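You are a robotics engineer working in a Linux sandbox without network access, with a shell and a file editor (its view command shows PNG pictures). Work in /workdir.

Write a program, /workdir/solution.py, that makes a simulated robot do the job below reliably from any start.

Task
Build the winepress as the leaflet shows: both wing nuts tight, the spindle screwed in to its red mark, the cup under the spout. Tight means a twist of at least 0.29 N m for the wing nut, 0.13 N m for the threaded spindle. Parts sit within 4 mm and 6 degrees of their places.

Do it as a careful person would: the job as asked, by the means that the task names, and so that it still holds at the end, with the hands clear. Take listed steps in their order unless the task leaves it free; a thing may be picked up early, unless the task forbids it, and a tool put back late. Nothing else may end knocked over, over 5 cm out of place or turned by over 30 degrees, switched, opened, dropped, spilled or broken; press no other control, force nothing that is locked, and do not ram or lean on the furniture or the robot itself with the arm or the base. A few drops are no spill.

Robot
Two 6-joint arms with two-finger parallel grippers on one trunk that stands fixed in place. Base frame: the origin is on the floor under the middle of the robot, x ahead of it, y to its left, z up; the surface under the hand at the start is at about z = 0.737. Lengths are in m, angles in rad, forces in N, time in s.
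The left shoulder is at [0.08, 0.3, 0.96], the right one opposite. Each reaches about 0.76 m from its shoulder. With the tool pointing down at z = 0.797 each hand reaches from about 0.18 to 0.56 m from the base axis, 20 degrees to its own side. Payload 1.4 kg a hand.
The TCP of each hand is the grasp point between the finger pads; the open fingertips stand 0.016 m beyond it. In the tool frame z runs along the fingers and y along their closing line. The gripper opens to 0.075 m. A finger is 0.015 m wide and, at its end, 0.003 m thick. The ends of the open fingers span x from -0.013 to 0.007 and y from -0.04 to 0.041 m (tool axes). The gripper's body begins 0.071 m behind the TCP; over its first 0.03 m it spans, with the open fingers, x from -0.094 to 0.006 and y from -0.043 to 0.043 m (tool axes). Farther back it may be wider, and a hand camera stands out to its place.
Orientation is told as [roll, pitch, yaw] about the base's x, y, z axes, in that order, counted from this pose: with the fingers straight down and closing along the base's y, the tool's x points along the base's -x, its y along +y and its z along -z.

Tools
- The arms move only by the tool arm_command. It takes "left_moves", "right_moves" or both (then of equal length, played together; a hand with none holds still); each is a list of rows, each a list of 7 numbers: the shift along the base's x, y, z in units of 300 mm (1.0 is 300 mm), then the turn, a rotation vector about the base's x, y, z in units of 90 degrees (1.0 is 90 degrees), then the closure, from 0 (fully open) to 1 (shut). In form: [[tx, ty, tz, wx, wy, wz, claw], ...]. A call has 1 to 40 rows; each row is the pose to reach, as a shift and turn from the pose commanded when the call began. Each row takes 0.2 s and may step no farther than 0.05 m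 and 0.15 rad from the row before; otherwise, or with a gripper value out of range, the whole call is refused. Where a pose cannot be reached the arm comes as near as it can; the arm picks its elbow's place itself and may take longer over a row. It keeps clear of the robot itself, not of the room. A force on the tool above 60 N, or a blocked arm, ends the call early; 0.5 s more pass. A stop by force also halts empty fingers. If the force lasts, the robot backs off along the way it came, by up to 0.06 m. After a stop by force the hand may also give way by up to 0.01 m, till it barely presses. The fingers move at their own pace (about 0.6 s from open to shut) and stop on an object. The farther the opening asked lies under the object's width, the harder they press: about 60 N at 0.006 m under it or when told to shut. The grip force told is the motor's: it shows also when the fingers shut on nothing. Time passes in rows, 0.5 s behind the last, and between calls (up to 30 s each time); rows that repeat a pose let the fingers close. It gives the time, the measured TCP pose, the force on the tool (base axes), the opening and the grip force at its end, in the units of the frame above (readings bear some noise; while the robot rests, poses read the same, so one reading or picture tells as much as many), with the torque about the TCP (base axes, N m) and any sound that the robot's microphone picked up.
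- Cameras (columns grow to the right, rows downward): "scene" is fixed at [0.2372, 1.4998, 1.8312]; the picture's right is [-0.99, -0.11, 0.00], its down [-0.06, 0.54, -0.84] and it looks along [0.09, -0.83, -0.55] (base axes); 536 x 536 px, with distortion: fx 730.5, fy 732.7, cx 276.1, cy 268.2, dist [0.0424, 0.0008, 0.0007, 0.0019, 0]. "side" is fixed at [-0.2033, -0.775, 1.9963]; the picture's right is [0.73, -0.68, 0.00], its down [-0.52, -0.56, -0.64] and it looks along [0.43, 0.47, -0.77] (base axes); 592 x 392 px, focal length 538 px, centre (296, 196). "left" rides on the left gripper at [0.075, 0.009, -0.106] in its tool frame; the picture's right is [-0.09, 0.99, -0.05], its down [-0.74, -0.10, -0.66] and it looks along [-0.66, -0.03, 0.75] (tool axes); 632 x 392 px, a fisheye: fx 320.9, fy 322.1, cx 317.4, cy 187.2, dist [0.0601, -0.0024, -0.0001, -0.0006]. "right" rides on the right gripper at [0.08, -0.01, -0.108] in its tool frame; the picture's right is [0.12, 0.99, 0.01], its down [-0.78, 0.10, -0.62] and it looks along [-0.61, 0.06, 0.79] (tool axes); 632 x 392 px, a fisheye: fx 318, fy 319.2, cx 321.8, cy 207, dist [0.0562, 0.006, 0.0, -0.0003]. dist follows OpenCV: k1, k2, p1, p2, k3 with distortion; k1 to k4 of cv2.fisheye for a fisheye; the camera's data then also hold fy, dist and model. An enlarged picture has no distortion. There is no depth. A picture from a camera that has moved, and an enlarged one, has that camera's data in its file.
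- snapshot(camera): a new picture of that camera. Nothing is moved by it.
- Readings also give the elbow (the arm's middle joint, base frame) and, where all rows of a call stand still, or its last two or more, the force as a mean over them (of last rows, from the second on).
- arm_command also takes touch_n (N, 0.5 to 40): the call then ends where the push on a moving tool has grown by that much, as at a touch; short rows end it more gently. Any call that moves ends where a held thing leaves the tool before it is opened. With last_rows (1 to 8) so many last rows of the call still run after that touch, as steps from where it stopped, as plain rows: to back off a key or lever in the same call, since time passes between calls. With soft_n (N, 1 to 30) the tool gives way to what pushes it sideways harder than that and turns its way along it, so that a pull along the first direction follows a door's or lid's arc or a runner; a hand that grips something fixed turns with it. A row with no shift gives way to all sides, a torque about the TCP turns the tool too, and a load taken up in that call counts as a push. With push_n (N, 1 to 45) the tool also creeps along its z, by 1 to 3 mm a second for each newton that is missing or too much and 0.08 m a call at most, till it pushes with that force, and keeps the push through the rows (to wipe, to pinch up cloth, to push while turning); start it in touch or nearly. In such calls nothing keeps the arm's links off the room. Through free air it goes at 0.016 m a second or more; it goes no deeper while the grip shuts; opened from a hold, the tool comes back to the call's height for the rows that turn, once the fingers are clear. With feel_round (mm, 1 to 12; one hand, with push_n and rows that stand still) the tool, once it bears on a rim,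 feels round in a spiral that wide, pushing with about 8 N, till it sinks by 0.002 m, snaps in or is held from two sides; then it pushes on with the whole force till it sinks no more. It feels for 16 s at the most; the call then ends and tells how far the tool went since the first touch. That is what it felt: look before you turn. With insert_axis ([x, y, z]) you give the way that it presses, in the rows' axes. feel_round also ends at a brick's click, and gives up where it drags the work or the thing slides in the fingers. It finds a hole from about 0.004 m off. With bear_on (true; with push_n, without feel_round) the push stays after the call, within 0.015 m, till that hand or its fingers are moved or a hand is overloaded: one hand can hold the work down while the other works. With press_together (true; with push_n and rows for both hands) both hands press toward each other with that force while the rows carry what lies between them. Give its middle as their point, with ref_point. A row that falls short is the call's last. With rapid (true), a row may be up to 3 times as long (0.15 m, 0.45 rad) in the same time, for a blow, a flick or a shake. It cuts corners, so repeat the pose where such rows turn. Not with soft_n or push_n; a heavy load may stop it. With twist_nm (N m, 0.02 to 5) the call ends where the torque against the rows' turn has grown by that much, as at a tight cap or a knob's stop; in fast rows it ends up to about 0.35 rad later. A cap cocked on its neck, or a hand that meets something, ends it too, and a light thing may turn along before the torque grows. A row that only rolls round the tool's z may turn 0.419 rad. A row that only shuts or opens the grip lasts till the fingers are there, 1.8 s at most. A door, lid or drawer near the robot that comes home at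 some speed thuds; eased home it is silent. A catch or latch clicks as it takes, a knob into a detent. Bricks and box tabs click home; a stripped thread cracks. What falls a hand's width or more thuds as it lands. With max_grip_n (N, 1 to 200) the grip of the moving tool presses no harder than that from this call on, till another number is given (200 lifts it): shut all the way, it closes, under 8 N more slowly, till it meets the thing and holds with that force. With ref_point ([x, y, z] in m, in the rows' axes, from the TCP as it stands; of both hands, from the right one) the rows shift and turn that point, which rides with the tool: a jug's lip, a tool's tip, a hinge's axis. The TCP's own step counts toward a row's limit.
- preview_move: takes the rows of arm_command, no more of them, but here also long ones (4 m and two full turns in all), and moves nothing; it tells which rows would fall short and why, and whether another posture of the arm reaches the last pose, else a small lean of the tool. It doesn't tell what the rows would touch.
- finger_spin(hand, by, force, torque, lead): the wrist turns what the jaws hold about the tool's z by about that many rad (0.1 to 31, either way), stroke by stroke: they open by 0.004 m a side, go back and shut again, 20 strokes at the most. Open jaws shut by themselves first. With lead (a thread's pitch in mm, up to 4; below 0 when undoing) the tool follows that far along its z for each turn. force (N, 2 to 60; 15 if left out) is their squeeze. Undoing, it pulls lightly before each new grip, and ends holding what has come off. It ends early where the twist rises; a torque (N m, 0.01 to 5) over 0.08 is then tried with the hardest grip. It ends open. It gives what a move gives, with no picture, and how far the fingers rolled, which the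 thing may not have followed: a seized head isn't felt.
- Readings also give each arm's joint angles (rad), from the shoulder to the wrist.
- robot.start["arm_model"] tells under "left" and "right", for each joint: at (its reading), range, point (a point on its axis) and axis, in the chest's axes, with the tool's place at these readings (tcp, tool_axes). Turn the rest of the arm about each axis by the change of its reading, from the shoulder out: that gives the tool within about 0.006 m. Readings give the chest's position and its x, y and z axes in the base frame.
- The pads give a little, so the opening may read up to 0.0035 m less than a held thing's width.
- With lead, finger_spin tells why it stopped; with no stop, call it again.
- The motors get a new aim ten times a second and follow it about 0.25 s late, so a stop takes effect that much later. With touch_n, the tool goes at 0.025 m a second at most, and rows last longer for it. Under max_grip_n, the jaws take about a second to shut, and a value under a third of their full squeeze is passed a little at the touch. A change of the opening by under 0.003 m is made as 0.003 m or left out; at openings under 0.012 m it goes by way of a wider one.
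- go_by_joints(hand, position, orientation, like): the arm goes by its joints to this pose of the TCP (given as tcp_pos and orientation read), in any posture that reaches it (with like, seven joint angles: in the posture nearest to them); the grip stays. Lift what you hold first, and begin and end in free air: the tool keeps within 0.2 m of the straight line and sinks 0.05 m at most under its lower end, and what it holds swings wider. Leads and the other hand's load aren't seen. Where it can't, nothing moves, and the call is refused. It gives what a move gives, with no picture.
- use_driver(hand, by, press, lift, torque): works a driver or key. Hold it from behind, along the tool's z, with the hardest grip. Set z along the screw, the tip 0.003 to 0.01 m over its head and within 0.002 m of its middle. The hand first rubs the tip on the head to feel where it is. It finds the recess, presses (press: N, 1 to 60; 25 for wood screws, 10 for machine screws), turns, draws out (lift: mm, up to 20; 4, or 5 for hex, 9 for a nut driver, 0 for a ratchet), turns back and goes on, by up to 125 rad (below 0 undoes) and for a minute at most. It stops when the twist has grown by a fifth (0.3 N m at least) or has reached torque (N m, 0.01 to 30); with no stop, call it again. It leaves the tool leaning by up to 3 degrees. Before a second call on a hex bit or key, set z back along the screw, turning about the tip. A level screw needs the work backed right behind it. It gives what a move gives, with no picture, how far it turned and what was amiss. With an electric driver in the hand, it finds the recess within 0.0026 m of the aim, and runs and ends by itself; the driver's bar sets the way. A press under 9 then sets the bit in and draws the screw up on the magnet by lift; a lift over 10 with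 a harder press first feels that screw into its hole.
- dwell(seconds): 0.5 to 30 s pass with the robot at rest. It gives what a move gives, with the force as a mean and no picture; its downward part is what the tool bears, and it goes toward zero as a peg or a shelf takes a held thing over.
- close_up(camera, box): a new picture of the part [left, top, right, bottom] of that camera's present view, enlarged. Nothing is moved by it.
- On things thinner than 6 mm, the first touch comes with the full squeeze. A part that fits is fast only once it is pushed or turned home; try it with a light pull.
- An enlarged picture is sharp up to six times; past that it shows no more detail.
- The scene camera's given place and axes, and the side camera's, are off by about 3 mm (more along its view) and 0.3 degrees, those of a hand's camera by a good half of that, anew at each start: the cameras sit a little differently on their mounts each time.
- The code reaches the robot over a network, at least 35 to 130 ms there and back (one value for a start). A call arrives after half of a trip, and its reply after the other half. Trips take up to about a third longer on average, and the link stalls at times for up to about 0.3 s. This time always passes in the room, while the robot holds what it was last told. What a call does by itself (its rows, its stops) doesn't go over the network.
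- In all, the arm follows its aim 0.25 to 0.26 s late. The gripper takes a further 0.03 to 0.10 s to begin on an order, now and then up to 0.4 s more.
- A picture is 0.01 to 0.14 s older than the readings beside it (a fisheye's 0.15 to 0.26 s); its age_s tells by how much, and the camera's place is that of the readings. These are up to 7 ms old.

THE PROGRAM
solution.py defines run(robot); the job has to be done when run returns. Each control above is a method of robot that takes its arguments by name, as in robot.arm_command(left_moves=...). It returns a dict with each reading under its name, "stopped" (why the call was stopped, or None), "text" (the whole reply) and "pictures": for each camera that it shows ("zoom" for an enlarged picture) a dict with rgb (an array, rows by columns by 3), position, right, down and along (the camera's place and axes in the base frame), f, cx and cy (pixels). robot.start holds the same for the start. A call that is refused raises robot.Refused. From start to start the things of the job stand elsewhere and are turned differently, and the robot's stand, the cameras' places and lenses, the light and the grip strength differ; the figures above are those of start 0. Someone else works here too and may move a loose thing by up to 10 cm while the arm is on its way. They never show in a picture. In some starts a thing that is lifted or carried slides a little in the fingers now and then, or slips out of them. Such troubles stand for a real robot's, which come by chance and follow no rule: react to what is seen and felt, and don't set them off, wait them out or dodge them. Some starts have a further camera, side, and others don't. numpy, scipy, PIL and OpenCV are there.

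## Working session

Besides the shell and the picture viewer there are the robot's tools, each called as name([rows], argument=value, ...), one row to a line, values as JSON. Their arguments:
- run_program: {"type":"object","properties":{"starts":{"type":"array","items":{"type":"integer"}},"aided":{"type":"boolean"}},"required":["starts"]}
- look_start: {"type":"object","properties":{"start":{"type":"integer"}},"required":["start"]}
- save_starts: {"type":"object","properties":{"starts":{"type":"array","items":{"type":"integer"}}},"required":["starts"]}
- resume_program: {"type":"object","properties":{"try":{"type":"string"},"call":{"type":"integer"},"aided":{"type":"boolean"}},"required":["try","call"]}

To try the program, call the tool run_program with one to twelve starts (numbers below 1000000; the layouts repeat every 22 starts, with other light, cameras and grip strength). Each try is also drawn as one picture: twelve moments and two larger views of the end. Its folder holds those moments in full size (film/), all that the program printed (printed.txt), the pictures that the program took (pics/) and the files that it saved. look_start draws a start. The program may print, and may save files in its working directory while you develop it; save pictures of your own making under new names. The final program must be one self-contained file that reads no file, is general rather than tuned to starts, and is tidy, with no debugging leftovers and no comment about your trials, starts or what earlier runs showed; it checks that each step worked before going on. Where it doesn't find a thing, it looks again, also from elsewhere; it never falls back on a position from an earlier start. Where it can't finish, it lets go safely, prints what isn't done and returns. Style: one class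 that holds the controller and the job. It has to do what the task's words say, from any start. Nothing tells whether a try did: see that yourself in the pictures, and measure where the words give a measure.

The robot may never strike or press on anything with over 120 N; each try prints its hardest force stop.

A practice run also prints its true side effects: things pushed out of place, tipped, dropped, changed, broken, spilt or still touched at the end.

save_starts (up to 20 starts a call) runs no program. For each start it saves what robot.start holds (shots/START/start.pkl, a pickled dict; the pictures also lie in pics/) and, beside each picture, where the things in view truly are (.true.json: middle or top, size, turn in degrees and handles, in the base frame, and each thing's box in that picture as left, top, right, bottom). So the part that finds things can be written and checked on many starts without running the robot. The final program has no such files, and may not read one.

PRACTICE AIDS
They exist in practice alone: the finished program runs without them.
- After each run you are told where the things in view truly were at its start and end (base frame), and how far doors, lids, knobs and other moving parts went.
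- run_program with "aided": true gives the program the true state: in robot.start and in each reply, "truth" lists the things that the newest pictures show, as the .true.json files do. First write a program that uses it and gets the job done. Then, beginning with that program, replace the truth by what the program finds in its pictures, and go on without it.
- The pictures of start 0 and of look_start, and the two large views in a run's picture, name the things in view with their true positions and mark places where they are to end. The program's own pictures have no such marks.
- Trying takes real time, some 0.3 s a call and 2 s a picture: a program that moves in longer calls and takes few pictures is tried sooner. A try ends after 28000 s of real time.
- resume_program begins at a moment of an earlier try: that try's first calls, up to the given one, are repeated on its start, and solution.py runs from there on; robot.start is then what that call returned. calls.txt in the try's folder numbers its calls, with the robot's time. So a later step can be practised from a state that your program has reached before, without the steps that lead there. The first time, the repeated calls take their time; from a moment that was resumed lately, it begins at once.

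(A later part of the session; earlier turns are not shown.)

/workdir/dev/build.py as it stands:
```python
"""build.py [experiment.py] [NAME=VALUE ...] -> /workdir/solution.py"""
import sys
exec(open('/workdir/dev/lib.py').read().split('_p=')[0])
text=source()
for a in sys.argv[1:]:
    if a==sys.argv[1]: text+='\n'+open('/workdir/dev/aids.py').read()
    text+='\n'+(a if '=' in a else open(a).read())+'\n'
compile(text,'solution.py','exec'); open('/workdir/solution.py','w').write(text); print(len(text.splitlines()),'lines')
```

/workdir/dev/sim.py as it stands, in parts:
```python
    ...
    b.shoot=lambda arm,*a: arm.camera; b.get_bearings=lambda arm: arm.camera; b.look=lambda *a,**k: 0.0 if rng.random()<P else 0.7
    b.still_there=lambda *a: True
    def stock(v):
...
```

```bash
cd /workdir && cat src/75_placing.py src/80_screwing.py src/90_job.py
```

```text
    # ------------------------------------------------------------ putting parts in place

    def watch(self, arm, points, tools):
        """Places the other arm's camera to see the points with this hand at its first pose, and clear of all of them."""
        other, middle, best = self.other(arm), np.mean(points, 0), (-math.inf, None)
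        working, *swept = [arm.balls(arm.solve(tool), arm.opening) for tool in [*tools, arm.hand.pose]]
        own = unit((tools[0] @ arm.mount)[:3, 3] - middle)
        poses = [other.hand.pose] + [other.stance(middle, -other.side * azimuth * DEG, dip * DEG, far)
                                     for azimuth in range(0, 121, 15) for dip in (18, 30, 42, 54) for far in (0.32, 0.38)]
        for hand in poses:
            camera, strain = hand @ other.mount, self.strain(other, [hand], other.opening)
            local, rays = carry(inv(camera), points), unit(points - camera[:3, 3])
            if strain < math.inf:
                scene = [thing for thing in self.things if thing is not arm.held] + [Body("hand", other.hand.shape, hand)]
                seen = cast(scene, camera[:3, 3], rays)[0] > norm(local, axis=1) - 0.012
                seen &= other.camera.inside(other.camera.lens(local), 15)
                seen &= np.all(norm(np.cross(rays[:, None], working[:, :3] - camera[:3, 3]), axis=-1) > working[:, 3], 1)
                joints = other.solve(hand)
                apart = min(other.apart(np.vstack([working, *swept]), joints) - 0.09,
                            self.gaps(other.balls(joints, other.opening)).min(), 0.03)
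                score = (3 * seen.mean() + norm(np.cross(own, rays[0])) - 0.3 * strain + 60 * apart
                         - 2 * norm(local[0]) + 0.5 * (hand is poses[0]))
                best = max(best, (score, hand), key=lambda entry: entry[0])
        if best[1] is not poses[0]:
            self.travel(other, best[1])
            self.get_bearings(other)

    def inspect(self, arm, doubts, reach=0.004, sure=0.42):
        """Fits a part at the press, and what else is in doubt, to enlarged views from both hands; tells how well."""
        part = next(iter(doubts))
        views = [self.shoot(each, part.middle - 0.01 * UP, part.radius + 0.025) for each in (arm, self.other(arm))]
        marks = [thing for thing in self.fitted("foot ring") + self.fitted("beam") + [self.press] if thing not in doubts]
        return self.look(views, doubts, marks, reach, sure)

    def line_up(self, arm, gate):
        """Brings the held part, by sight, to just above a frame on its path."""
        part, base = arm.held, gate.parent
        within = 0.7 * MM + 0.005 * part.radius
        for attempt in range(6):
            doubts = {part: self.in_hand(arm, 0.25 if attempt else 0.6)}
            if base is not self.press:
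                doubts[base] = level_spread(base, 0.5, 0.3, 0.05)
            if self.inspect(arm, doubts, 0.003 if attempt else 0.006) < 0.25:
                raise Failed(f"the {part.name} is not seen in the hand")
            goal = shifted(gate.pose, 0.003 * UP)
            error = offset(part.pose, goal)
            self.note("line up", tw(error))
            if norm(error[3:]) > 0.5:
                raise Failed(f"the {part.name} has turned in the fingers")
            if math.hypot(*error[:2], 0.4 * error[2], 0.5 * part.radius * norm(error[3:])) < within * (1 + 0.15 * attempt):
                return
            self.settle(arm, self.hand_for(arm, goal), 0.8 * within)

    def seek(self, arm, gate):
        """Lowers the held part past a frame at which it may catch, feeling about if it does; tells whether it passed."""
        part = arm.held
        aim = self.hand_for(arm, shifted(gate.pose, -0.0065 * UP))
        self.slide(arm, aim, 0.0015)
        circle = [0.0015 * np.array([math.cos(angle), math.sin(angle), 0]) for angle in np.linspace(0, 2 * PI, 7)]
        for attempt in range(7):
            if attempt % 2:
                self.inspect(arm, {part: self.in_hand(arm, 0.4)})
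            error = part.at - gate.at
            self.note("seek", tw(offset(gate.pose, part.pose)), arm.force)
            if error[2] < -0.004 or norm(error[:2]) > 0.0035:
                return error[2] < -0.004
            aim = shifted(aim, -0.6 * error * [1, 1, 0] - 0.0005 * UP)
            self.play(arm, [arm.solve(shifted(aim, step)) for step in circle + [0]])
        return False

    def misplacement(self, part, seat):
        """The shift and turn from a seat to a part, less the turns that do not matter."""
        yaw = heading((inv(seat.pose) @ part.pose)[:3, 0])
        return offset(seat.pose, part.pose @ turn(z=wrap(yaw, PI) * (part.name in ("foot ring", "beam")) - yaw))

    def sits(self, part, seat, aside=3.5, above=2.5):
        """Whether a part is at its seat, or at most so many millimetres beside and above it."""
        error = self.misplacement(part, seat)
        self.note("seat", tw(error)) if norm(error[:3]) < 0.03 else None
        return norm(error[:2]) < aside * MM and -0.01 < error[2] < above * MM and norm(error[3:]) < 5.5 * DEG

    def lower(self, arm, path):
        """Takes the held part from above its path down to its seat at the path's end."""
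        part, seat, loose, height = arm.held, path[-1], arm.held.name in LOOSE_FITS, arm.grip.above - 4
        # A part that fits loosely is lined up once more and set down lightly, for a push would make it skid.
        heights = max(height, 1.2) - np.array([1, 0]) if loose else [height]
        path = path[:-1] + [Body("gate", None, shifted(seat.local, z * MM * UP), seat.parent) for z in heights]
        for attempt in range(6):
            for gate, onward in zip(path, path[1:]):
                self.line_up(arm, gate)
                drop = gate.at[2] - onward.at[2]
                if drop > 0.004 and not self.seek(arm, gate):
                    break
                short = 0.0 if onward is path[-1] else 0.003 + 0.05 * drop
                self.slide(arm, self.hand_for(arm, shifted(onward.pose, short * UP)), 0.003 + 0.04 * drop)
            else:
                self.inspect(arm, {part: self.in_hand(arm, 0.4)})
                if self.sits(part, seat, 1.8 + 0.3 * attempt if loose else 5, arm.grip.above + (2.5 if loose else 4.5)):
                    return
            path = path[path.index(gate):]
            self.slide(arm, self.hand_for(arm, shifted(gate.pose, 0.005 * UP)), 0.003)
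        raise Failed(f"the {part.name} does not go into its place")

    def put(self, arm, path):
        """Puts the held part into the press along a path of frames, lets go and sees that it sits."""
        part, seat, threaded = arm.held, path[-1], arm.held.name in THREADS
        start = self.hand_for(arm, shifted(path[0].pose, 0.014 * UP))
        end = self.hand_for(arm, shifted(seat.pose, arm.grip.above * MM * UP))
        tools = [start, end, swung(end, seat.at, -FIRST_TURN * threaded)]
        for joints in map(arm.solve, tools):
            if arm.slack(joints) < -0.04 or self.gaps(arm.balls(joints, arm.opening), [part]).min() < -0.003:
                raise Failed(f"the {part.name} sits askew in the fingers")
        skin = part.skin(path[0].pose)
        self.travel(arm, start)
        self.watch(arm, np.r_[[path[0].at], skin[::len(skin) // 12 + 1]], tools)
        try:
            self.lower(arm, path)
        except Failed:
            self.slide(arm, start, 0.006)  # back out the way that it went in
            raise
        if threaded:
            self.start_thread(arm, seat)
            part.attach(self.press)
            self.release(arm, 15)
        else:
            self.release(arm, 8 if part.name == "cup" else 4)
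            part.local = shifted(part.pose, (seat.at - part.at) * UP)
            if self.inspect(arm, {part: spread(2, 2)}, 0.006) < 0.3 or not self.sits(part, seat):
                raise Failed(f"the {part.name} does not sit in its place")
    # ------------------------------------------------------------ screwing

    def circle(self, arm, tool, axis, first, last, pace=0.1):
        """Swings a hand pose about the upright through a point, from one angle to another."""
        angles = np.linspace(first, last, int(abs(last - first) / pace) + 2)[1:]
        self.play(arm, [arm.solve(swung(tool, axis, angle)) for angle in angles])

    def start_thread(self, arm, seat):
        """Turns the held part under a light push until a light pull no longer lifts it."""
        part = arm.held
        tool = self.hand_for(arm, shifted(seat.pose, -0.003 * UP))
        end = -FIRST_TURN
        while end > -2.0 and self.strain(arm, [swung(tool, seat.at, end - 0.1)], arm.opening, [part]) < 2:
            end -= 0.1
        for _ in range(4):
            self.circle(arm, tool, seat.at, 0, end, 0.08)
            self.slide(arm, shifted(swung(tool, seat.at, end), 0.008 * UP), 0.002)
            self.inspect(arm, {part: self.in_hand(arm, 0.4)})
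            risen = part.at[2] - seat.at[2]
            self.note("thread", round(end / DEG), round(risen / MM, 1), arm.force)
            self.slide(arm, swung(tool, seat.at, end), 0.002)
            if risen < 0.002:
                return
            self.circle(arm, tool, seat.at, end, 0, 0.08)
        raise Failed(f"the {part.name}'s thread does not take")

    def hold_on(self, part, height, azimuth, tilt):
        """The hand's pose with the fingers on both sides of an upright part's axis."""
        return tool_pose(part.point((0, 0, height)), azimuth, tilt * DEG) @ pose(-0.01 * UP)

    def sweep(self, part, seat):
        """The arm, the tilt and the widest span of azimuths in which a hand can go round the part, all its way down."""
        best, (height, width), tilts = (0.0,), np.array(THREADS[part.name].holds).T, THREADS[part.name].tilts
        for arm, tilt in itertools.product(self.arms, tilts):
            worth = 0.0
            for azimuth in heading(part.at - arm.base) + np.arange(-65, 66, 5) * DEG:
                tool = self.hold_on(part, height.min(), azimuth, tilt)
                strain = self.strain(arm, [tool, shifted(tool, seat.at - part.at)], (width.max() + 16) * MM, [part])
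                first = first if worth else azimuth
                worth = worth + 1 - 0.2 * strain - 0.08 * tilts.index(tilt) if strain < 2.5 else 0.0
                best = max(best, (worth, arm, tilt, first, azimuth), key=lambda entry: entry[0])
        if not best[0]:
            raise Failed(f"no room to turn the {part.name}")
        return best[1:]

    def stroke(self, arm, seat, tool, angle, stride, limit):
        """Turns the gripped part clockwise by the angle, at most a stride at a time, until a twist is felt; returns the last felt."""
        turned, twist = 0.0, 0.0
        self.twists = []  # dev
        while turned < angle and twist < limit and arm.grips:
            step = min(angle - turned, max(2 * DEG, stride * (1 - twist / limit)))
            self.circle(arm, tool, seat.at, -turned, -turned - step, 0.03 + 0.1 * step)
            turned += step + 1e-9
            twist = (arm.torque + np.cross(arm.hand.at - seat.at, arm.force))[2]
            self.twists.append(round(100 * twist))  # dev
        return twist

    def regrip(self, arm, part, seat, tool, tilt, low, high):
        """Goes back round the part with open jaws and takes a new hold; returns the hand's pose and whether the hold is good."""
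        holds, wings = THREADS[part.name].holds, heading(part.pose[:3, 0])
        quarters = math.floor((high + 0.1 - wings) / (PI / 2))
        azimuth = wings + quarters * PI / 2
        if len(holds) == 1 or azimuth < low + 0.3:
            quarters, azimuth = quarters + 1, high
        self.circle(arm, self.hold_on(part, holds[-1][0] + 2, 0, tilt), seat.at, heading(tool[:3, 2]), azimuth, 0.12)
        self.find_on_thread(arm, part)
        skew = wrap(heading(part.pose[:3, 0]) - wings, PI) * (len(holds) > 1)
        height, width = holds[quarters % len(holds)]
        if abs(skew) > 0.25:
            return self.hold_on(part, height, azimuth, tilt), False
        tool = self.hold_on(part, height, min(azimuth + skew, high + 0.1), tilt)
        self.settle(arm, tool, 2 * MM, 2)
        self.open(arm, width * self.scale - 0.012)
        return tool, bool(arm.grips)

    def find_on_thread(self, arm, part):
        """Sees how far a part is screwed down and how it is turned."""
        if self.inspect(arm, {part: spread([0.05, 0.05, 0.8], [0.1, 0.1, 10])}, 0.006, 0.5) < 0.3:
            part.attach(None)
            raise Failed(f"the {part.name} is no longer seen on its thread")

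    def tighten(self, part, seat):
        """Screws a part whose thread has taken down to its seat, stroke by stroke, and tightens it."""
        thread, idling, firm = THREADS[part.name], [0.03], 0
        part.local = seat.local @ pose((part.at - seat.at) * UP) @ turn(z=heading(part.local[:3, 0]))
        arm, tilt, low, high = self.sweep(part, seat)
        self.note("sweep", arm.name, tilt, round(low / DEG), round(high / DEG))
        height, width = thread.holds[-1]
        wide = max(0.04, width * self.scale + 0.015)
        tools = [self.hold_on(part, height + 2, azimuth, tilt) for azimuth in np.linspace(high, low, 4)]
        tool = tools[-1]
        self.set_jaws(arm, wide)
        self.watch(arm, part.skin(part.pose), tools)
        self.travel(arm, tool @ pose(-0.025 * UP))
        self.find_on_thread(arm, part)
        self.slide(arm, tool, 0.006)
        for _ in range(60):
            tool, good = self.regrip(arm, part, seat, tool, tilt, low, high)
            before = heading(arm.hand.pose[:3, 2])
            home, idle = part.at[2] - seat.at[2] < 0.002, np.median(idling)
            stride = 4 * DEG if firm else thread.twist / 0.04 * DEG if home else 1.0
            twist = self.stroke(arm, seat, tool, wrap(heading(tool[:3, 2]) - low) * good, stride, idle + thread.twist) - idle
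            turned = wrap(heading(arm.hand.pose[:3, 2]) - before)
            self.note("stroke", round((part.at - seat.at)[2] / MM, 1), round(arm.opening / MM, 1), round(turned / DEG), *self.twists)
            tool = swung(tool, seat.at, turned)
            self.open(arm, wide)
            firm = firm + 1 if home and twist > 1.25 * thread.needed else firm * (turned > -0.6)
            turned = min(0.0, turned + 0.3 * twist)  # the pads give
            part.local = part.local @ turn(z=turned) @ pose(turned / (2 * PI) * thread.pitch * MM * UP)
            if firm > 3 or firm > 1 and twist > thread.twist:
                self.slide(arm, shifted(tool @ pose(-0.03 * UP), 0.005 * UP), 0.008)
                self.tight.append(part)
                return
            idling += [idle + twist] * (good and not home)
        raise Failed(f"the {part.name} does not get tight")
    # ------------------------------------------------------------ the job

    def install(self, parts, *path):
        """Puts one of the parts into the press along a path of frames, unless one sits there already; returns that part."""
        seat = path[-1]
        part = next((part for part in parts if self.sits(part, seat)), None)
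        if not part:
            move = self.fetch(parts, path)
            self.put(move.arm, [Body("gate", None, gate.local @ move.end, gate.parent) for gate in path])
            part = move.part
        part.attach(self.press)
        if part.name not in THREADS:
            play = np.array([1, 1, 0, 0, 0, 1]) * (part.name not in ("beam", "stave"))
            part.local = inv(self.press.pose) @ nudged(seat.pose, play * self.misplacement(part, seat))
        return part

    def fitted(self, name):
        return [part for part in self.named(name) if part.parent is self.press]

    def set_foot_ring(self):
        self.install(self.loose("foot ring"), *[self.press.spot(0, 0, z, PI / 2) for z in (STUD_TOP, CONE_TOP, TRAY_TOP)])

    def set_stave(self, number):
        """Fills a slot, the far ones first; if that takes a grip for which the rack leaves no room, by way of a nearer slot."""
        foot = self.fitted("foot ring")[0]
        slot, *others = [[foot.spot(*slot_frame(k)[:2, 3], z, k * 36 * DEG) for z in (FOOT_HEIGHT, SLOT_FLOOR)]
                         for k in (5, 4, 6, 3, 7, 2, 8, 1, 9, 0)[number:]]
        if self.standing_in(slot):
            return
        parked = [stave for other in others for stave in self.standing_in(other)]
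        staves = parked if len(parked) == 1 else self.loose("stave")
        ends = self.ways_to_seat(staves[0], slot)
        least, relay = self.plan(staves, ends).strain, None
        for other in others * bool(least > 3.5 and not parked):
            onward = self.ways_to_lift(staves[0], other[1].pose, ends)
            if onward:
                strain = (min(onward[way][0] + ends[way][0] for way in onward)
                          + self.plan(staves, self.ways_to_seat(staves[0], other)).strain)
                least, relay = (strain, other) if strain < least else (least, relay)
        self.install([self.install(staves, *relay)] if relay else staves, *slot)

    def standing_in(self, slot):
        """The stave in a slot, as a list; it is taken to stand square there."""
        staves = [stave for stave in self.named("stave") if norm(stave.middle - slot[1].point(stave.shape.middle)) < 0.006]
        for stave in staves:
            stave.parent, stave.local = self.press, inv(self.press.pose) @ slot[1].pose
        return staves

    def set_top_ring(self):
        self.install(self.loose("top ring"), *[self.press.spot(0, 0, z, PI / 2) for z in (STAVE_TOP, STAVE_TOP - GROOVE)])

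    def set_plate(self):
        self.install(self.loose("plate"), self.fitted("top ring")[0].spot(0, 0, TOP_HEIGHT),
                     self.fitted("foot ring")[0].spot(0, 0, FOOT_HEIGHT), self.press.spot(0, 0, TRAY_TOP, PI / 2))

    def set_beam(self):
        self.install(self.loose("beam"), *[self.press.spot(0, 0, z, PI / 2) for z in (STUD_TOP, SHOULDER)])

    def set_screw(self, name, y, top, taken, home):
        """Starts a threaded part, unless it is on its thread already, and screws it home."""
        top, taken, home = [self.press.spot(0, y, z) for z in (top, taken, home)]
        started = [part for part in self.fitted(name) if norm(part.at - home.at) < 0.03]
        part = started[0] if started else self.install(self.loose(name), top, taken)
        if part not in self.tight:
            self.tighten(part, home)

    def set_nut(self, side):
        self.set_screw("wing nut", side * POST_Y, STUD_TOP, STUD_TOP - 6, SHOULDER + BEAM_HEIGHT)

    def set_spindle(self):
        bush = SHOULDER + BUSH_TOP
        self.set_screw("spindle", 0, bush, bush - 10, bush - RED_MARK)

    def set_cup(self):
        self.install(self.loose("cup"), *[self.press.spot(x, 0, BOARD_TOP) for x in (CUP_X - 24, CUP_X)])

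    def steps(self):
        return [("find the parts", self.survey), ("set the foot ring", self.set_foot_ring),
                *[(f"set stave {k + 1}", functools.partial(self.set_stave, k)) for k in range(10)],
                ("look over the staves", self.survey), ("set the top ring", self.set_top_ring),
                ("set the plate", self.set_plate), ("set the beam", self.set_beam),
                ("tighten the left wing nut", lambda: self.set_nut(1)), ("tighten the right wing nut", lambda: self.set_nut(-1)),
                ("screw in the spindle", self.set_spindle), ("set the cup", self.set_cup),
                ("look over the finished press", self.survey)]

    def withdraw(self):
        """Lays down what a hand holds, and takes both hands clear."""
        for arm in sorted(self.arms, key=lambda arm: (bool(arm.held), arm.hand.at[2])):
            self.mishaps[arm, arm.grip] += 1
            if arm.held:
                self.lay_aside(arm)
            elif arm.grips or arm.squeeze > 3:
                self.open(arm, arm.opening + 0.014)
            self.rest(arm, 0.4)
            if not arm.held:
                arm.grip = None
                arm.anchor()

    def build(self):
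        """Takes the steps in their order; after a setback it withdraws, looks over the table and tries again."""
        steps, number, setbacks, upset = self.steps(), 0, collections.Counter(), False
        while number < len(steps) and setbacks[number] < 8:
            what, step = steps[number]
            try:
                if upset:
                    self.withdraw()
                    if step != self.survey:
                        self.survey()
                step()
                self.note("DONE", what)
                number, upset = number + 1, False
            except Exception as trouble:  # whatever went wrong, a held part has to be laid down safely
                print(f"Trying to {what}: {trouble}.")
                if not isinstance(trouble, Failed): __import__("traceback").print_exc(file=__import__("sys").stdout)  # dev
                setbacks[number] += 1
                number, upset = (1, False) if isinstance(trouble, Undone) else (number, True)
        if steps[number:]:
            with contextlib.suppress(Failed, self.robot.Refused):
                self.withdraw()
            print("Not done: " + ", ".join(what for what, _ in steps[number:]) + ".")


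def run(robot):
    Builder(robot).build()
```

```bash
cd /workdir && cat src/60_seeing.py && cat dev/go.py
```

```text
    # ------------------------------------------------------------ finding things

    @property
    def scene(self):
        return self.things + [self.table]

    def place_views(self, shots, reads):
        """Fits each of the survey's (arm, view) shots to the press on its own; returns the views that show it."""
        press, good = self.press, []
        shown = [len(patches(view, [press], self.scene)[0]) / norm(view.eye - press.at) for _, view in shots]
        beliefs = [(arm.errors, arm.doubt, arm.read) for arm in self.arms]
        for k in list(np.argsort(shown)[::-1]) * 2:
            arm, view = shots[k]
            if view not in good:
                arm.stand_at(reads[k])
                hand, wide = view.carrier, arm.hand_doubt() + spread(7, 1)
                hand.local = arm.hand.pose
                score = align([view], [press], hand, wide, self.scene, 9)
                if score > 0.4 and matched(fit([(view, press)], [hand], [wide], self.scene, 0.012)[0]) > 0.42:
                    good.append(view)
                    arm.learn(hand.local, spread(6, 0.7))
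        for arm, (errors, doubt, read) in zip(self.arms, beliefs):
            arm.believe(errors, doubt)
            arm.stand_at(read)
        return good

    def register(self, shots):
        """Finds the press in the survey's shots, and with it the table, the kit's size and the arms' errors."""
        views = [view for _, view in shots]
        hands = [view.carrier for view in views]
        reads = [hand.local for hand in hands]
        chart = Chart(views, self.table.at[2], [])
        chart.range = np.all(np.abs(chart.places[..., :2] - [0.52, 0]) < [0.25, 0.33], -1)
        for _, guess in chart.guesses("press", *rests("press", MM), MM, 8):
            self.press.local = guess
            for hand, read in zip(hands, reads):
                hand.local = read
            good = self.place_views(shots, reads)
            if len(good) >= len(views) / 2:
                break
            self.note("no press at", guess[:3, 3], len(good))
        else:
            raise Failed("the press was not found")
        joints = [arm.inverse(read) for (arm, _), read in zip(shots, reads)]
        priors = [(arm.errors.copy(), arm.doubt.copy()) for arm in self.arms]
        for reach in (0.006, 0.005, 0.003):
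            rows = [np.vstack([owner.influence(angles)[:, 6:] * (owner is arm) for (owner, _), angles in zip(shots, joints)])
                    for arm in self.arms]
            doubt = block_diag(*[spread(1.2, 0.3)] * len(views)) + sum(
                some @ prior[6:, 6:] @ some.T for some, (_, prior) in zip(rows, priors))
            back = sum(some @ (mean - arm.errors)[6:] for some, (mean, _), arm in zip(rows, priors, self.arms))
            believed = [arm.place(angles) for (arm, _), angles in zip(shots, joints)]
            outlines, _ = fit([(view, self.press) for view in good], [self.press] + hands,
                              [spread(30, [0.03, 0.03, 5]), doubt], self.scene, reach,
                              [self.press.local] + believed, np.r_[np.zeros(6), back, 0], 0.05, [self.press])
            seen = np.concatenate([offset(start, hand.local) for start, hand in zip(believed, hands)]) - back
            for arm, some, (mean, prior) in zip(self.arms, rows, priors):
                gain = prior[:, 6:] @ some.T @ np.linalg.inv(doubt + block_diag(*[spread(1, 0.2)] * len(views)))
                arm.believe(mean + gain @ seen, prior)
        for arm, some in zip(self.arms, rows):
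            arm.distrust(0.005)  # from here on the press is the datum, wherever it truly stands
            prior, noise = arm.doubt, block_diag(*[spread(1.6, 0.36)] * len(views))
            gain = prior[:, 6:] @ some.T @ np.linalg.inv(some @ prior[6:, 6:] @ some.T + noise)
            arm.believe(arm.errors, prior - 0.985 * gain @ some @ prior[6:])
        self.scale = self.press.scale
        self.note("press", len(good), self.press.at.round(3).tolist(), round(self.scale / MM, 3))

    def best_views(self, views, body, count=3):
        """The views that show most of a body from nearest by."""
        shown = [len(Outline(view, body, view.sees(self.scene + [body]), 150)) / norm(view.eye - body.middle) for view in views]
        return [views[k] for k in np.argsort(shown)[::-1][:count] if shown[k] > 0.3 * max(shown)]

    def appraise(self, part, views, least, fallen=False):
        """Fits a part, from about where it is put, to the views; tells how sure it is to be there (up to 2), if above the least."""
        views, scene = self.best_views(views, part), self.scene + [part]
        if not fallen and align(views, [part], part, level_spread(part, 5, min(25, 0.6 / part.radius)), scene, 5) < max(0.3, least - 0.8):
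            return 0.0
        views = [view.kept(view.carrier.pose) for view in views]
        outlines, _ = fit([(view, part) for view in views], [part] + [view.carrier for view in views],
                          [level_spread(part, 4, 8, 3 if fallen else 0.2)] + [spread(1.5, 0.01)] * len(views), scene, max(0.005, 0.05 * part.radius),
                          resize=0.05 * (part.name == "leaflet"), sized=[part])
        inside = min(thing.distance(0.8 * part.skin(part.pose) + 0.2 * part.middle).min() for thing in self.things)
        if len(outlines) <= fallen or inside < -0.002 - 0.03 * part.radius:
            return 0.0
        shown = max(len(outline) / len(Outline(outline.view, part, [part]))
                    * outline.view.inside(outline.view.project(part.skin(part.pose))).mean() for outline in outlines)
        weights = [len(outline) for outline in outlines]
        self.detail = (np.average([presence(outline.view, part, self.scene) for outline in outlines], weights=weights), matched(outlines), shown)  # dev
        return min(1.0, shown + 0.2) * (np.average([presence(outline.view, part, self.scene) for outline in outlines], weights=weights)
                                        + matched(outlines))

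    def find(self, name, views, chart, known=(), best=0.55):
        """Looks for a part in poses known from before, on the open table and then on other things; adds it to the things."""
        scale, found = 0.96 * MM if name == "leaflet" else self.scale, None
        guesses = [guess for rest in rests(name, scale) for guess in chart.guesses(name, rest, scale, 10)]
        guesses = [*known, *[guess for _, guess in sorted(guesses, key=lambda guess: -guess[0])[:12]]]
        scores = []  # dev
        for fallen in (False, True):
            if fallen:
                may_have = best < 1.2 and name in GRIPS and self.surveys > 1
                guesses = fallen_guesses(name, scale, views, self.scene, chart) if may_have else []
            for guess in guesses:
                part = Body(name, SHAPES[name], guess, scale=scale)
                if best < 1.3 or norm(part.middle - found.middle) < 0.015:
                    score = self.appraise(part, views, best, fallen) - 0.1 * fallen
                    score -= 0.2 * sum(missed == name and norm(place - part.middle) < 0.02 for missed, place in self.misses)
                    scores.append((score, part.middle))  # dev
                    if score > max(best, 0.75 * fallen):
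                        best, found = score, part
        if found:
            self.note(name, round(best, 2), round(max([s for s, at in scores if norm(at - found.middle) > 0.03] + [0]), 2), found.middle.round(3).tolist(), end="; ")
            self.things.append(found)
            chart.erase(chart.under(found, 0.008))
        return found

    def chart(self, views):
        """A chart of the table top within reach, less the things that are known."""
        chart = Chart(views, self.table.at[2], self.things)
        places = carry(inv(self.press.pose), chart.places)[..., :2]
        chart.erase(np.any((places < self.bounds[0] + [0, 0.03]) | (places > self.bounds[1] - 0.02), -1))
        chart.range = chart.open & (np.min([norm((chart.places - arm.base)[..., :2], axis=-1) for arm in self.arms], 0) < 0.92)
        for thing in self.things:
            cells = chart.under(thing, 0.004)
            chart.erase(cells)
            chart.range &= ~cells | (thing.name != "leaflet")
        return chart

    def find_fixtures(self, views):
        """Finds the table top, the leaflet and the rack with its staves."""
        top = carry(inv(self.press.pose), Chart(views, self.table.at[2], self.things).top())[:, :2]
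        (front, right), (back, left) = np.percentile(top, [0.2, 99.8], axis=0)
        self.bounds = np.array([[front, min(right, -left)], [back, max(left, -right)]])
        self.table.shape = Shape([box("green", *self.bounds.T / MM, (-30, 0))])
        chart = self.chart(views)
        rack = self.find("full rack", views, chart)
        if not rack:
            raise Failed("the rack was not found")
        rack.name, rack.shape = "rack", SHAPES["rack"]
        self.things += [Body("stave", SHAPES["stave"], pose(self.scale * np.array(place)), rack, self.scale)
                        for place in RACK_PLACES]

    def take_stock(self, views):
        """Finds anew all that lies loose on the table."""
        loose = [thing for thing in self.things if thing.parent is None and thing.name not in ("press", "rack", "leaflet")]
        self.things = [thing for thing in self.things if thing not in loose]
        for names in (("leaflet", "foot ring", "top ring", "beam", "plate"), ("block", "stave", "wing nut", "spindle", "cup")):
            chart = self.chart(views)
            for name in names:
                for _ in range(COUNTS.get(name, 1) - len(self.named(name))):
                    known = [thing.pose for thing in loose if thing.name == name]
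                    if name == "stave":
                        self.find(name, views, chart, known + [self.named("rack")[0].spot(*at).pose for at in RACK_PLACES], 0.75)
                    else:
                        self.find(name, views, chart, known)

    def still_there(self, part, views):
        """Whether the views bear out a part in its place, as far as they show that place."""
        views, local = [view.kept(view.carrier.pose) for view in self.best_views(views, part, 4)], part.local
        outlines, _ = fit([(view, part) for view in views], [part] + [view.carrier for view in views],
                          [spread(1.5, [1.5, 1.5, 6])] + [spread(1, 0.01)] * len(views), self.scene, 0.004)
        part.local = local
        self.note(round(100 * matched(outlines)), end=" ")
        return not outlines or matched(outlines) > 0.24

    def true_mount(self, arm, views):
        """Corrects the camera's place on the hand by where it shows the fingers, open at the start and shut in the views."""
        fingers, start = Body("fingers"), self.robot.start
        pictures = [(start["pictures"][arm.name], start[arm.name + "_width"])] + [(view.picture, arm.opening) for view in views]
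        pairs = [(View(picture, Body("camera"), arm.mount), Body("jaws", Shape(finger_solids(opening / MM)), parent=fingers))
                 for picture, opening in pictures]
        fit(pairs, [fingers], [spread(2, 0.1)], [], 0.005)
        arm.mount = inv(fingers.local) @ arm.mount
        for view in views + [arm.camera]:
            view.mount = arm.mount

    def survey(self):
        """Looks over the table with both hands' cameras, each time from somewhat other places."""
        first, shots = not self.named("rack"), []
        for arm in self.arms:
            self.rest(arm, 0.4)
            self.open(arm, 0.004)
        for arm in self.arms:
            for posture in ((0.4, 0, 1.76), (-0.15, 0, 1.76), (-0.75, 0.1, 1.55), (-0.5, 0.65, 0.8), (0.15, 0.65, 0.85)):
                swing, shoulder, elbow = posture + self.random.uniform(-0.1, 0.1, 3) * [2, 1, 1] * bool(self.surveys)
                joints = np.array([arm.side * swing, shoulder, elbow, *self.REST[3:]])
                if first or self.gaps(arm.balls(joints, arm.opening)).min() > 0.025:
                    self.travel(arm, joints)
                    view = self.shoot(arm) if first else self.get_bearings(arm)
                    shots.append((arm, view.kept(arm.read if first else arm.hand.pose)))
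            self.rest(arm)
            if not self.surveys:
                self.true_mount(arm, [view for owner, view in shots if owner is arm])
        self.surveys += 1
        views = [view for _, view in shots]
        if first:
            self.register(shots)
            self.find_fixtures(views)
        gone = [part for part in self.things if part.parent is self.press and not self.still_there(part, views)]
        for part in gone:
            part.attach(None)
        self.take_stock(views)
        if gone:
            raise Undone(f"the {gone[0].name} is no longer in its place")

    def vantage(self, arm, part, aside):
        """A pose of the hand in which its camera sees a part from nearby, about this far round it from the arm's base."""
        others, skin, moves = [thing for thing in self.things if thing is not part], part.skin(part.pose), []
        for share, dip, far in itertools.product((0.2, 1, 1.8), range(35, 120, 10), (0.22, 0.26, 0.3, 0.36)):
            hand = arm.stance(part.middle, heading(part.middle - arm.base) + share * aside, dip * DEG, far)
            eye = carry(hand, arm.mount[:3, 3])
            hidden = np.mean(cast(others, eye, unit(skin - eye))[0] < norm(skin - eye, axis=1) - 0.005)
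            strain = self.strain(arm, [hand, shifted(hand, -0.015 * UP)], arm.opening)
            moves.append(Move(strain + 5 * far + 2 * hidden + 0.6 * abs(share - 1) + 0.004 * abs(dip - 55), end=hand))
        if min(moves).strain == math.inf:
            self.misses.append((part.name, part.middle))
            raise Failed(f"the {part.name} is out of reach")
        return min(moves).end

    def look_closer(self, part):
        """Finds a loose part anew, about where it is thought to be, in views from nearby; returns it."""
        arm, views = min(self.arms, key=lambda arm: norm(arm.base - part.middle)), []
        for aside in (-0.4, 0.4):
            self.travel(arm, self.vantage(arm, part, aside))
            views.append(self.get_bearings(arm).kept(arm.hand.pose))
        self.things.remove(part)
        chart = self.chart(views)
        chart.range &= norm(chart.places - part.middle, axis=-1) < 0.13
        found = self.find(part.name, views, chart, [part.pose], 0.8)
        if not found:
            self.misses.append((part.name, part.middle))
            raise Failed(f"the {part.name} is not seen from nearby")
        return found

    def named(self, name):
        return [thing for thing in self.things if thing.name == name]

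    # ------------------------------------------------------------ looking closely

    def shoot(self, arm, about=None, radius=0.0):
        """A new view from an arm's camera, enlarged to a ball about a point if one is given."""
        if about is None:
            picture = self.robot.snapshot(camera=arm.name)["pictures"][arm.name]
        else:
            lens = arm.camera
            half = np.clip(lens.focal[0] * radius / norm(about - lens.eye), 55, 190)
            middle = np.clip(lens.project(about), half, lens.size - half)
            picture = self.robot.close_up(camera=arm.name, box=[*map(float, np.r_[middle - half, middle + half])])
            picture = picture["pictures"]["zoom"]
        return View(picture, arm.hand, arm.mount)

    def look(self, views, doubts, marks=(), reach=0.005, sure=0.45):
        """Fits the hands, and the bodies within their doubts, to fresh views; the marks stand fast.

        Tells how well the first body fits, or if it is hidden the rest. Unless that is as good as sure, it is searched for farther afield."""
        hands, shown, tries = [arm.hand for arm in self.arms], [*doubts, *marks], []
        free, scene = hands + list(doubts), self.scene + hands
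        before = [body.local for body in free]
        spins = range(30, 180, 30) if shown[0].name in THREADS and shown[0].parent is self.press else []
        for wide, spin in [(0, 0), (1, 0), (2.5, 0)] + [(0, spin) for spin in spins]:
            first = [local @ turn(z=spin * DEG * (body is shown[0])) for body, local in zip(free, before)]
            spreads = [arm.hand_doubt() + spread(2 * wide, 0) for arm in self.arms]
            spreads += [doubt * (1 + wide) ** 2 for doubt in doubts.values()]
            for body, local in zip(free, first):
                body.local = local
            for view in views * bool(wide):
                align([view], [body for body in shown if body.parent is not view.carrier], view.carrier,
                      spreads[hands.index(view.carrier)], scene)
            if wide and doubts:
                align(views, [body for body in shown if free[-1] in (body, body.parent)], free[-1], spreads[-1], scene)
            outlines, left = fit(list(itertools.product(views, shown)), free, spreads, scene, reach, first)
            scores = matched(outlines, shown[0]) or matched(outlines), matched(outlines)
            tries.append((sum(scores) - 0.02 * wide - 0.07 * bool(spin), wide, scores[0], left, [body.local for body in free]))
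            self.outlines = outlines if tries[-1][0] >= max(t[0] for t in tries) else self.outlines  # dev
            if min(scores) > sure:
                break
        _, wide, score, left, poses = max(tries, key=lambda entry: entry[0])
        for body, local in zip(free, poses):
            body.local = local
        for arm, block in zip(self.arms, (slice(0, 6), slice(6, 12))):
            arm.distrust(2 * wide * MM)
            arm.learn(arm.hand.local, left=left[block, block])
        self.tries = [(round(t[2] * 100), round((t[0] - t[2] + 0.02 * t[1]) * 100)) for t in tries]  # dev
        return score

    def get_bearings(self, arm):
        """Finds anew where the hand is, from a full view of the press; returns the view."""
        view, wide = self.shoot(arm), arm.hand_doubt() + spread(3, 0.7)
        align([view], [self.press], arm.hand, wide, self.scene, 6)
        outlines, left = fit([(view, self.press)], [arm.hand], [wide], self.scene, 0.006)
        if matched(outlines) > 0.35:
            arm.learn(arm.hand.local, left[:6, :6])
        arm.loosen(1.0)
        return view
CP=None; PREP=lambda b:0; FIRST=0; LAST=99; ONLY=None; MAXFAIL=3
class Enough(BaseException): pass
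def run(robot):
    import traceback, builtins
    b=begin(robot,CP); PREP(b); out=sys.stdout; sys.stdout=open('log.txt','w'); t0=time.time(); fails=[]; last=['']
    steps=[s for k,s in enumerate(b.steps()) if ((k in ONLY) if ONLY else FIRST<=k<=LAST)]
    Builder.steps=lambda s: steps
    def pr(*a,**k):
        k['flush']=True
        if a and a[0]=='DONE': last[0]=a[1]; return mark(b,f'{a[1]} real {time.time()-t0:.0f}')
        builtins.print(*a,**k)
        if a and str(a[0]).startswith('Trying'):
            fails.append(f'@{b.robot.n}'+a[0].split(':')[1].replace(' the','')[:34]); mark(b,'FAIL')
            if len(fails)>=MAXFAIL: raise Enough
    globals()['print']=pr
    try: b.build()
    except Enough: pass
    except Exception as e:
        traceback.print_exc(file=sys.stdout); mark(b,'CRASH'); fails.append('CRASH '+repr(e))
    sys.stdout=out; print('last:',last[0],*fails,'real',round(time.time()-t0))
```

```bash
cd /workdir && sed -i 's/^    b.still_there=lambda \*a: True/    b.still_there=lambda *a: True; b.start_thread=lambda *a: None/' dev/sim.py && cat tmp/both.sh && timeout 550 bash tmp/both.sh dev/sim.py "1 8" "7 15" 2>&1 | cut -c1-200 | uniq | head -40
```

```text
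export OMP_NUM_THREADS=1 OPENBLAS_NUM_THREADS=1
cd /workdir; (python3 $1 $2 > tmp/o1.txt 2>&1 & python3 $1 $3 > tmp/o2.txt 2>&1; wait); cat tmp/o1.txt tmp/o2.txt | sed 's/  */ /g; s/\. / /g'
1 783 calls; worst gap -5.6 after tighten the left wing nut lay_down 38s
8 827 calls; worst gap -6.7 after tighten the left wing nut lay_down 46s
7 791 calls; worst gap -7.2 after tighten the left wing nut lay_down 40s
15 839 calls; worst gap -6.8 after tighten the left wing nut lay_down 46s
```

```bash
cd /workdir && timeout 560 bash tmp/both.sh dev/sim.py "p=0.02 1 8" "p=0.02 7 15" 2>&1 | cut -c1-200 | uniq | head -70
```

```text
Trying to set stave 6: the stave is not seen in the hand.
Trying to set stave 10: the stave is not seen in the hand.
Trying to screw in the spindle: the spindle is not seen in the hand.
Trying to screw in the spindle: the spindle is no longer seen on its thread.
1 911 calls; worst gap -6.8 after tighten the right wing nut lay_down 42s
Trying to set stave 3: the stave is not where it was.
Trying to set the top ring: the top ring is not seen in the hand.
Trying to set the beam: the beam is not seen in the hand.
Trying to screw in the spindle: the spindle is no longer seen on its thread.
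8 930 calls; worst gap -6.0 after tighten the left wing nut lay_down 54s
Trying to set the foot ring: the foot ring is not seen in the hand.
Trying to set stave 3: the stave is not where it was.
Trying to set stave 3: the stave is not seen in the hand.
Trying to set the top ring: the top ring is not seen in the hand.
7 945 calls; worst gap -6.8 after tighten the left wing nut lay_down 54s
Trying to set stave 1: the stave is not seen in the hand.
Trying to set the top ring: the top ring is not seen in the hand.
Trying to set the plate: the plate is not where it was.
Trying to set the cup: the cup is not where it was.
15 965 calls; worst gap -7.0 after tighten the left wing nut lay_down 62s
```

```bash
cd /workdir && python3 dev/build.py dev/go.py MAXFAIL=6
```

```text
2495 lines
```

run_program(starts=[45,30,28,29])

```text
start 45: the program ran to its end; ended at 2890 s after 2153 calls; force stops 0; side effects: none; picture: runs/048_start45/film.png
truly, at the start (base frame, m): slotted foot ring middle [0.761, -0.247, 0.752], turned -5.0 degrees; beech stave middle [0.448, 0.393, 0.788], turned 172.0 degrees; beech stave middle [0.441, 0.346, 0.788], turned 172.0 degrees; beech stave middle [0.435, 0.299, 0.788], turned 172.0 degrees; beech stave middle [0.429, 0.253, 0.788], turned 172.0 degrees; beech stave middle [0.422, 0.206, 0.788], turned 172.0 degrees; beech stave middle [0.51, 0.384, 0.788], turned 172.0 degrees; beech stave middle [0.504, 0.338, 0.788], turned -5.0 degrees; beech stave middle [0.497, 0.291, 0.788], turned 172.0 degrees; beech stave middle [0.491, 0.244, 0.788], turned 172.0 degrees; beech stave middle [0.484, 0.197, 0.788], turned -8.0 degrees; grooved top ring middle [0.688, 0.224, 0.751], turned 63.0 degrees; pressing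 plate middle [0.71, 0.402, 0.774], turned -60.0 degrees; cross beam middle [0.448, -0.161, 0.755], turned 165.0 degrees; juice cup middle [0.381, -0.076, 0.765], turned -20.0 degrees; wing nut middle [0.401, 0.048, 0.75], turned 28.0 degrees
truly, at the end (base frame, m): slotted foot ring middle [0.594, 0.011, 0.817], turned 85.0 degrees; beech stave middle [0.637, -0.027, 0.851], turned 49.0 degrees; beech stave middle [0.549, 0.051, 0.851], turned 49.0 degrees; beech stave middle [0.534, 0.017, 0.851], turned 85.0 degrees; beech stave middle [0.651, 0.005, 0.851], turned 85.0 degrees; beech stave middle [0.644, 0.04, 0.851], turned 121.0 degrees; beech stave middle [0.543, -0.02, 0.851], turned 121.0 degrees; beech stave middle [0.572, -0.043, 0.851], turned -23.0 degrees; beech stave middle [0.607, -0.045, 0.851], turned -167.0 degrees; beech stave middle [0.618, 0.065, 0.851], turned 157.0 degrees; beech stave middle [0.581, 0.07, 0.851], turned 13.0 degrees; grooved top ring middle [0.59, 0.014, 0.889], turned 51.0 degrees; pressing plate middle [0.594, 0.012, 0.839], turned -98.0 degrees; cross beam middle [0.595, 0.012, 0.951], turned 85.0 degrees; juice cup middle [0.468, 0.024, 0.777], turned 7.0 degrees; wing nut middle [0.585, -0.084, 0.965], turned 176.0 degrees
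last: look over the finished press @285 stave is not seen in hand. @287 stave slipped out of fingers. @358 fingers do not get around stave. @393 fingers do not get around stave. @1335 wing nut slipped out of fingers. real 4498

start 30: the program ran to its end; ended at 2025 s after 1422 calls; force stops 0; side effects: winepress nut0 is still touched; picture: runs/048_start30/film.png
truly, at the start (base frame, m): slotted foot ring middle [0.75, -0.341, 0.743], turned 86.0 degrees; beech stave middle [0.405, 0.436, 0.78], turned 177.0 degrees; beech stave middle [0.403, 0.388, 0.78], turned 177.0 degrees; beech stave middle [0.401, 0.34, 0.78], turned 177.0 degrees; beech stave middle [0.399, 0.292, 0.78], turned 177.0 degrees; beech stave middle [0.396, 0.244, 0.78], turned 178.0 degrees; beech stave middle [0.469, 0.433, 0.78], turned 177.0 degrees; beech stave middle [0.467, 0.385, 0.78], turned 177.0 degrees; beech stave middle [0.465, 0.337, 0.78], turned 177.0 degrees; beech stave middle [0.463, 0.289, 0.78], turned 177.0 degrees; beech stave middle [0.46, 0.241, 0.78], turned 177.0 degrees; grooved top ring middle [0.719, 0.282, 0.742], turned -173.0 degrees; pressing plate middle [0.598, 0.447, 0.765], turned 42.0 degrees; cross beam middle [0.528, -0.212, 0.746], turned -176.0 degrees; juice cup middle [0.387, 0.021, 0.756], turned 98.0 degrees; wing nut middle [0.466, -0.47, 0.74], turned -131.0 degrees
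truly, at the end (base frame, m): slotted foot ring middle [0.603, 0.026, 0.809], turned 93.0 degrees; beech stave middle [0.553, 0.059, 0.844], turned 57.0 degrees; beech stave middle [0.653, -0.007, 0.844], turned 57.0 degrees; beech stave middle [0.543, 0.023, 0.844], turned 93.0 degrees; beech stave middle [0.65, 0.063, 0.844], turned 129.0 degrees; beech stave middle [0.663, 0.028, 0.844], turned 92.0 degrees; beech stave middle [0.556, -0.011, 0.844], turned 129.0 degrees; beech stave middle [0.582, 0.082, 0.844], turned -159.0 degrees; beech stave middle [0.619, 0.084, 0.844], turned 165.0 degrees; beech stave middle [0.624, -0.03, 0.844], turned -158.0 degrees; beech stave middle [0.587, -0.031, 0.844], turned 166.0 degrees; grooved top ring middle [0.603, 0.027, 0.882], turned 168.0 degrees; pressing plate middle [0.602, 0.025, 0.832], turned -2.0 degrees; cross beam middle [0.602, 0.028, 0.946], turned -87.0 degrees; juice cup middle [0.387, 0.021, 0.756], turned 98.0 degrees; wing nut middle [0.441, -0.188, 0.755], turned 23.0 degrees
last: tighten the left wing nut @35 foot ring sits askew in fingers. @858 beam slipped out of fingers. @884 no beam is found. @910 no beam is found. @1416 wing nut's thread does not take. @1422 right hand meets something. real 3438

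start 28: the program ran to its end; ended at 2824 s after 2069 calls; force stops 0; side effects: none; picture: runs/048_start28/film.png
truly, at the start (base frame, m): slotted foot ring middle [0.753, -0.347, 0.754], turned 43.0 degrees; beech stave middle [0.412, 0.364, 0.787], turned 173.0 degrees; beech stave middle [0.405, 0.32, 0.787], turned 172.0 degrees; beech stave middle [0.398, 0.276, 0.787], turned 171.0 degrees; beech stave middle [0.392, 0.233, 0.787], turned 173.0 degrees; beech stave middle [0.385, 0.189, 0.787], turned 171.0 degrees; beech stave middle [0.47, 0.355, 0.787], turned 171.0 degrees; beech stave middle [0.463, 0.311, 0.787], turned 171.0 degrees; beech stave middle [0.457, 0.267, 0.787], turned 174.0 degrees; beech stave middle [0.45, 0.224, 0.787], turned 171.0 degrees; beech stave middle [0.443, 0.18, 0.787], turned -6.0 degrees; grooved top ring middle [0.6, 0.183, 0.753], turned 24.0 degrees; pressing plate middle [0.609, 0.421, 0.774], turned -167.0 degrees; cross beam middle [0.553, -0.55, 0.756], turned 115.0 degrees; juice cup middle [0.403, -0.057, 0.765], turned -141.0 degrees; wing nut middle [0.44, -0.271, 0.751], turned 0.0 degrees
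truly, at the end (base frame, m): slotted foot ring middle [0.596, -0.069, 0.814], turned 93.0 degrees; beech stave middle [0.577, -0.018, 0.846], turned -159.0 degrees; beech stave middle [0.554, -0.103, 0.846], turned 130.0 degrees; beech stave middle [0.551, -0.039, 0.846], turned 57.0 degrees; beech stave middle [0.643, -0.099, 0.846], turned 57.0 degrees; beech stave middle [0.542, -0.072, 0.846], turned 93.0 degrees; beech stave middle [0.616, -0.12, 0.846], turned -159.0 degrees; beech stave middle [0.611, -0.016, 0.846], turned 165.0 degrees; beech stave middle [0.582, -0.122, 0.846], turned 165.0 degrees; beech stave middle [0.639, -0.034, 0.846], turned 127.0 degrees; beech stave middle [0.652, -0.066, 0.846], turned -87.0 degrees; grooved top ring middle [0.596, -0.069, 0.881], turned -41.0 degrees; pressing plate middle [0.595, -0.071, 0.835], turned 71.0 degrees; cross beam middle [0.596, -0.068, 0.94], turned 93.0 degrees; juice cup middle [0.477, -0.072, 0.777], turned -167.0 degrees; wing nut middle [0.592, 0.022, 0.953], turned 164.0 degrees
last: look over the finished press @141 stave slipped out of fingers. real 4486

start 29: the program ran to its end; ended at 888 s after 591 calls; force stops 0; side effects: none; picture: runs/048_start29/film.png
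truly, at the start (base frame, m): slotted foot ring middle [0.698, -0.131, 0.752], turned 116.0 degrees; beech stave middle [0.378, 0.499, 0.786], turned -171.0 degrees; beech stave middle [0.385, 0.454, 0.786], turned -171.0 degrees; beech stave middle [0.392, 0.41, 0.786], turned -171.0 degrees; beech stave middle [0.399, 0.365, 0.786], turned -171.0 degrees; beech stave middle [0.407, 0.321, 0.786], turned -171.0 degrees; beech stave middle [0.437, 0.508, 0.786], turned -171.0 degrees; beech stave middle [0.445, 0.464, 0.786], turned -171.0 degrees; beech stave middle [0.452, 0.419, 0.786], turned -171.0 degrees; beech stave middle [0.459, 0.375, 0.786], turned -171.0 degrees; beech stave middle [0.466, 0.33, 0.786], turned -171.0 degrees; grooved top ring middle [0.65, 0.408, 0.751], turned 103.0 degrees; pressing plate middle [0.417, 0.664, 0.773], turned -32.0 degrees; cross beam middle [0.486, -0.137, 0.755], turned 80.0 degrees; juice cup middle [0.369, 0.053, 0.764], turned -137.0 degrees; wing nut middle [0.399, -0.24, 0.75], turned -24.0 degrees
truly, at the end (base frame, m): slotted foot ring middle [0.55, 0.123, 0.814], turned 95.0 degrees; beech stave middle [0.592, 0.159, 0.846], turned 131.0 degrees; beech stave middle [0.386, 0.454, 0.786], turned -171.0 degrees; beech stave middle [0.527, 0.293, 0.78], turned 112.0 degrees; beech stave middle [0.401, 0.365, 0.786], turned -171.0 degrees; beech stave middle [0.408, 0.321, 0.786], turned -171.0 degrees; beech stave middle [0.598, 0.094, 0.846], turned 59.0 degrees; beech stave middle [0.445, 0.464, 0.786], turned -171.0 degrees; beech stave middle [0.606, 0.128, 0.846], turned 95.0 degrees; beech stave middle [0.46, 0.375, 0.786], turned -171.0 degrees; beech stave middle [0.572, 0.071, 0.846], turned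 -157.0 degrees; grooved top ring middle [0.65, 0.408, 0.751], turned 103.0 degrees; pressing plate middle [0.417, 0.664, 0.773], turned -32.0 degrees; cross beam middle [0.486, -0.137, 0.755], turned 80.0 degrees; juice cup middle [0.369, 0.053, 0.764], turned -137.0 degrees; wing nut middle [0.399, -0.24, 0.75], turned -24.0 degrees
last: set stave 4 @343 stave does not go into its place. @490 no way to take stave to its place @516 no way to take stave to its place @542 no way to take stave to its place @567 no way to take stave to its place @591 no way to take stave to its place real 1540
```

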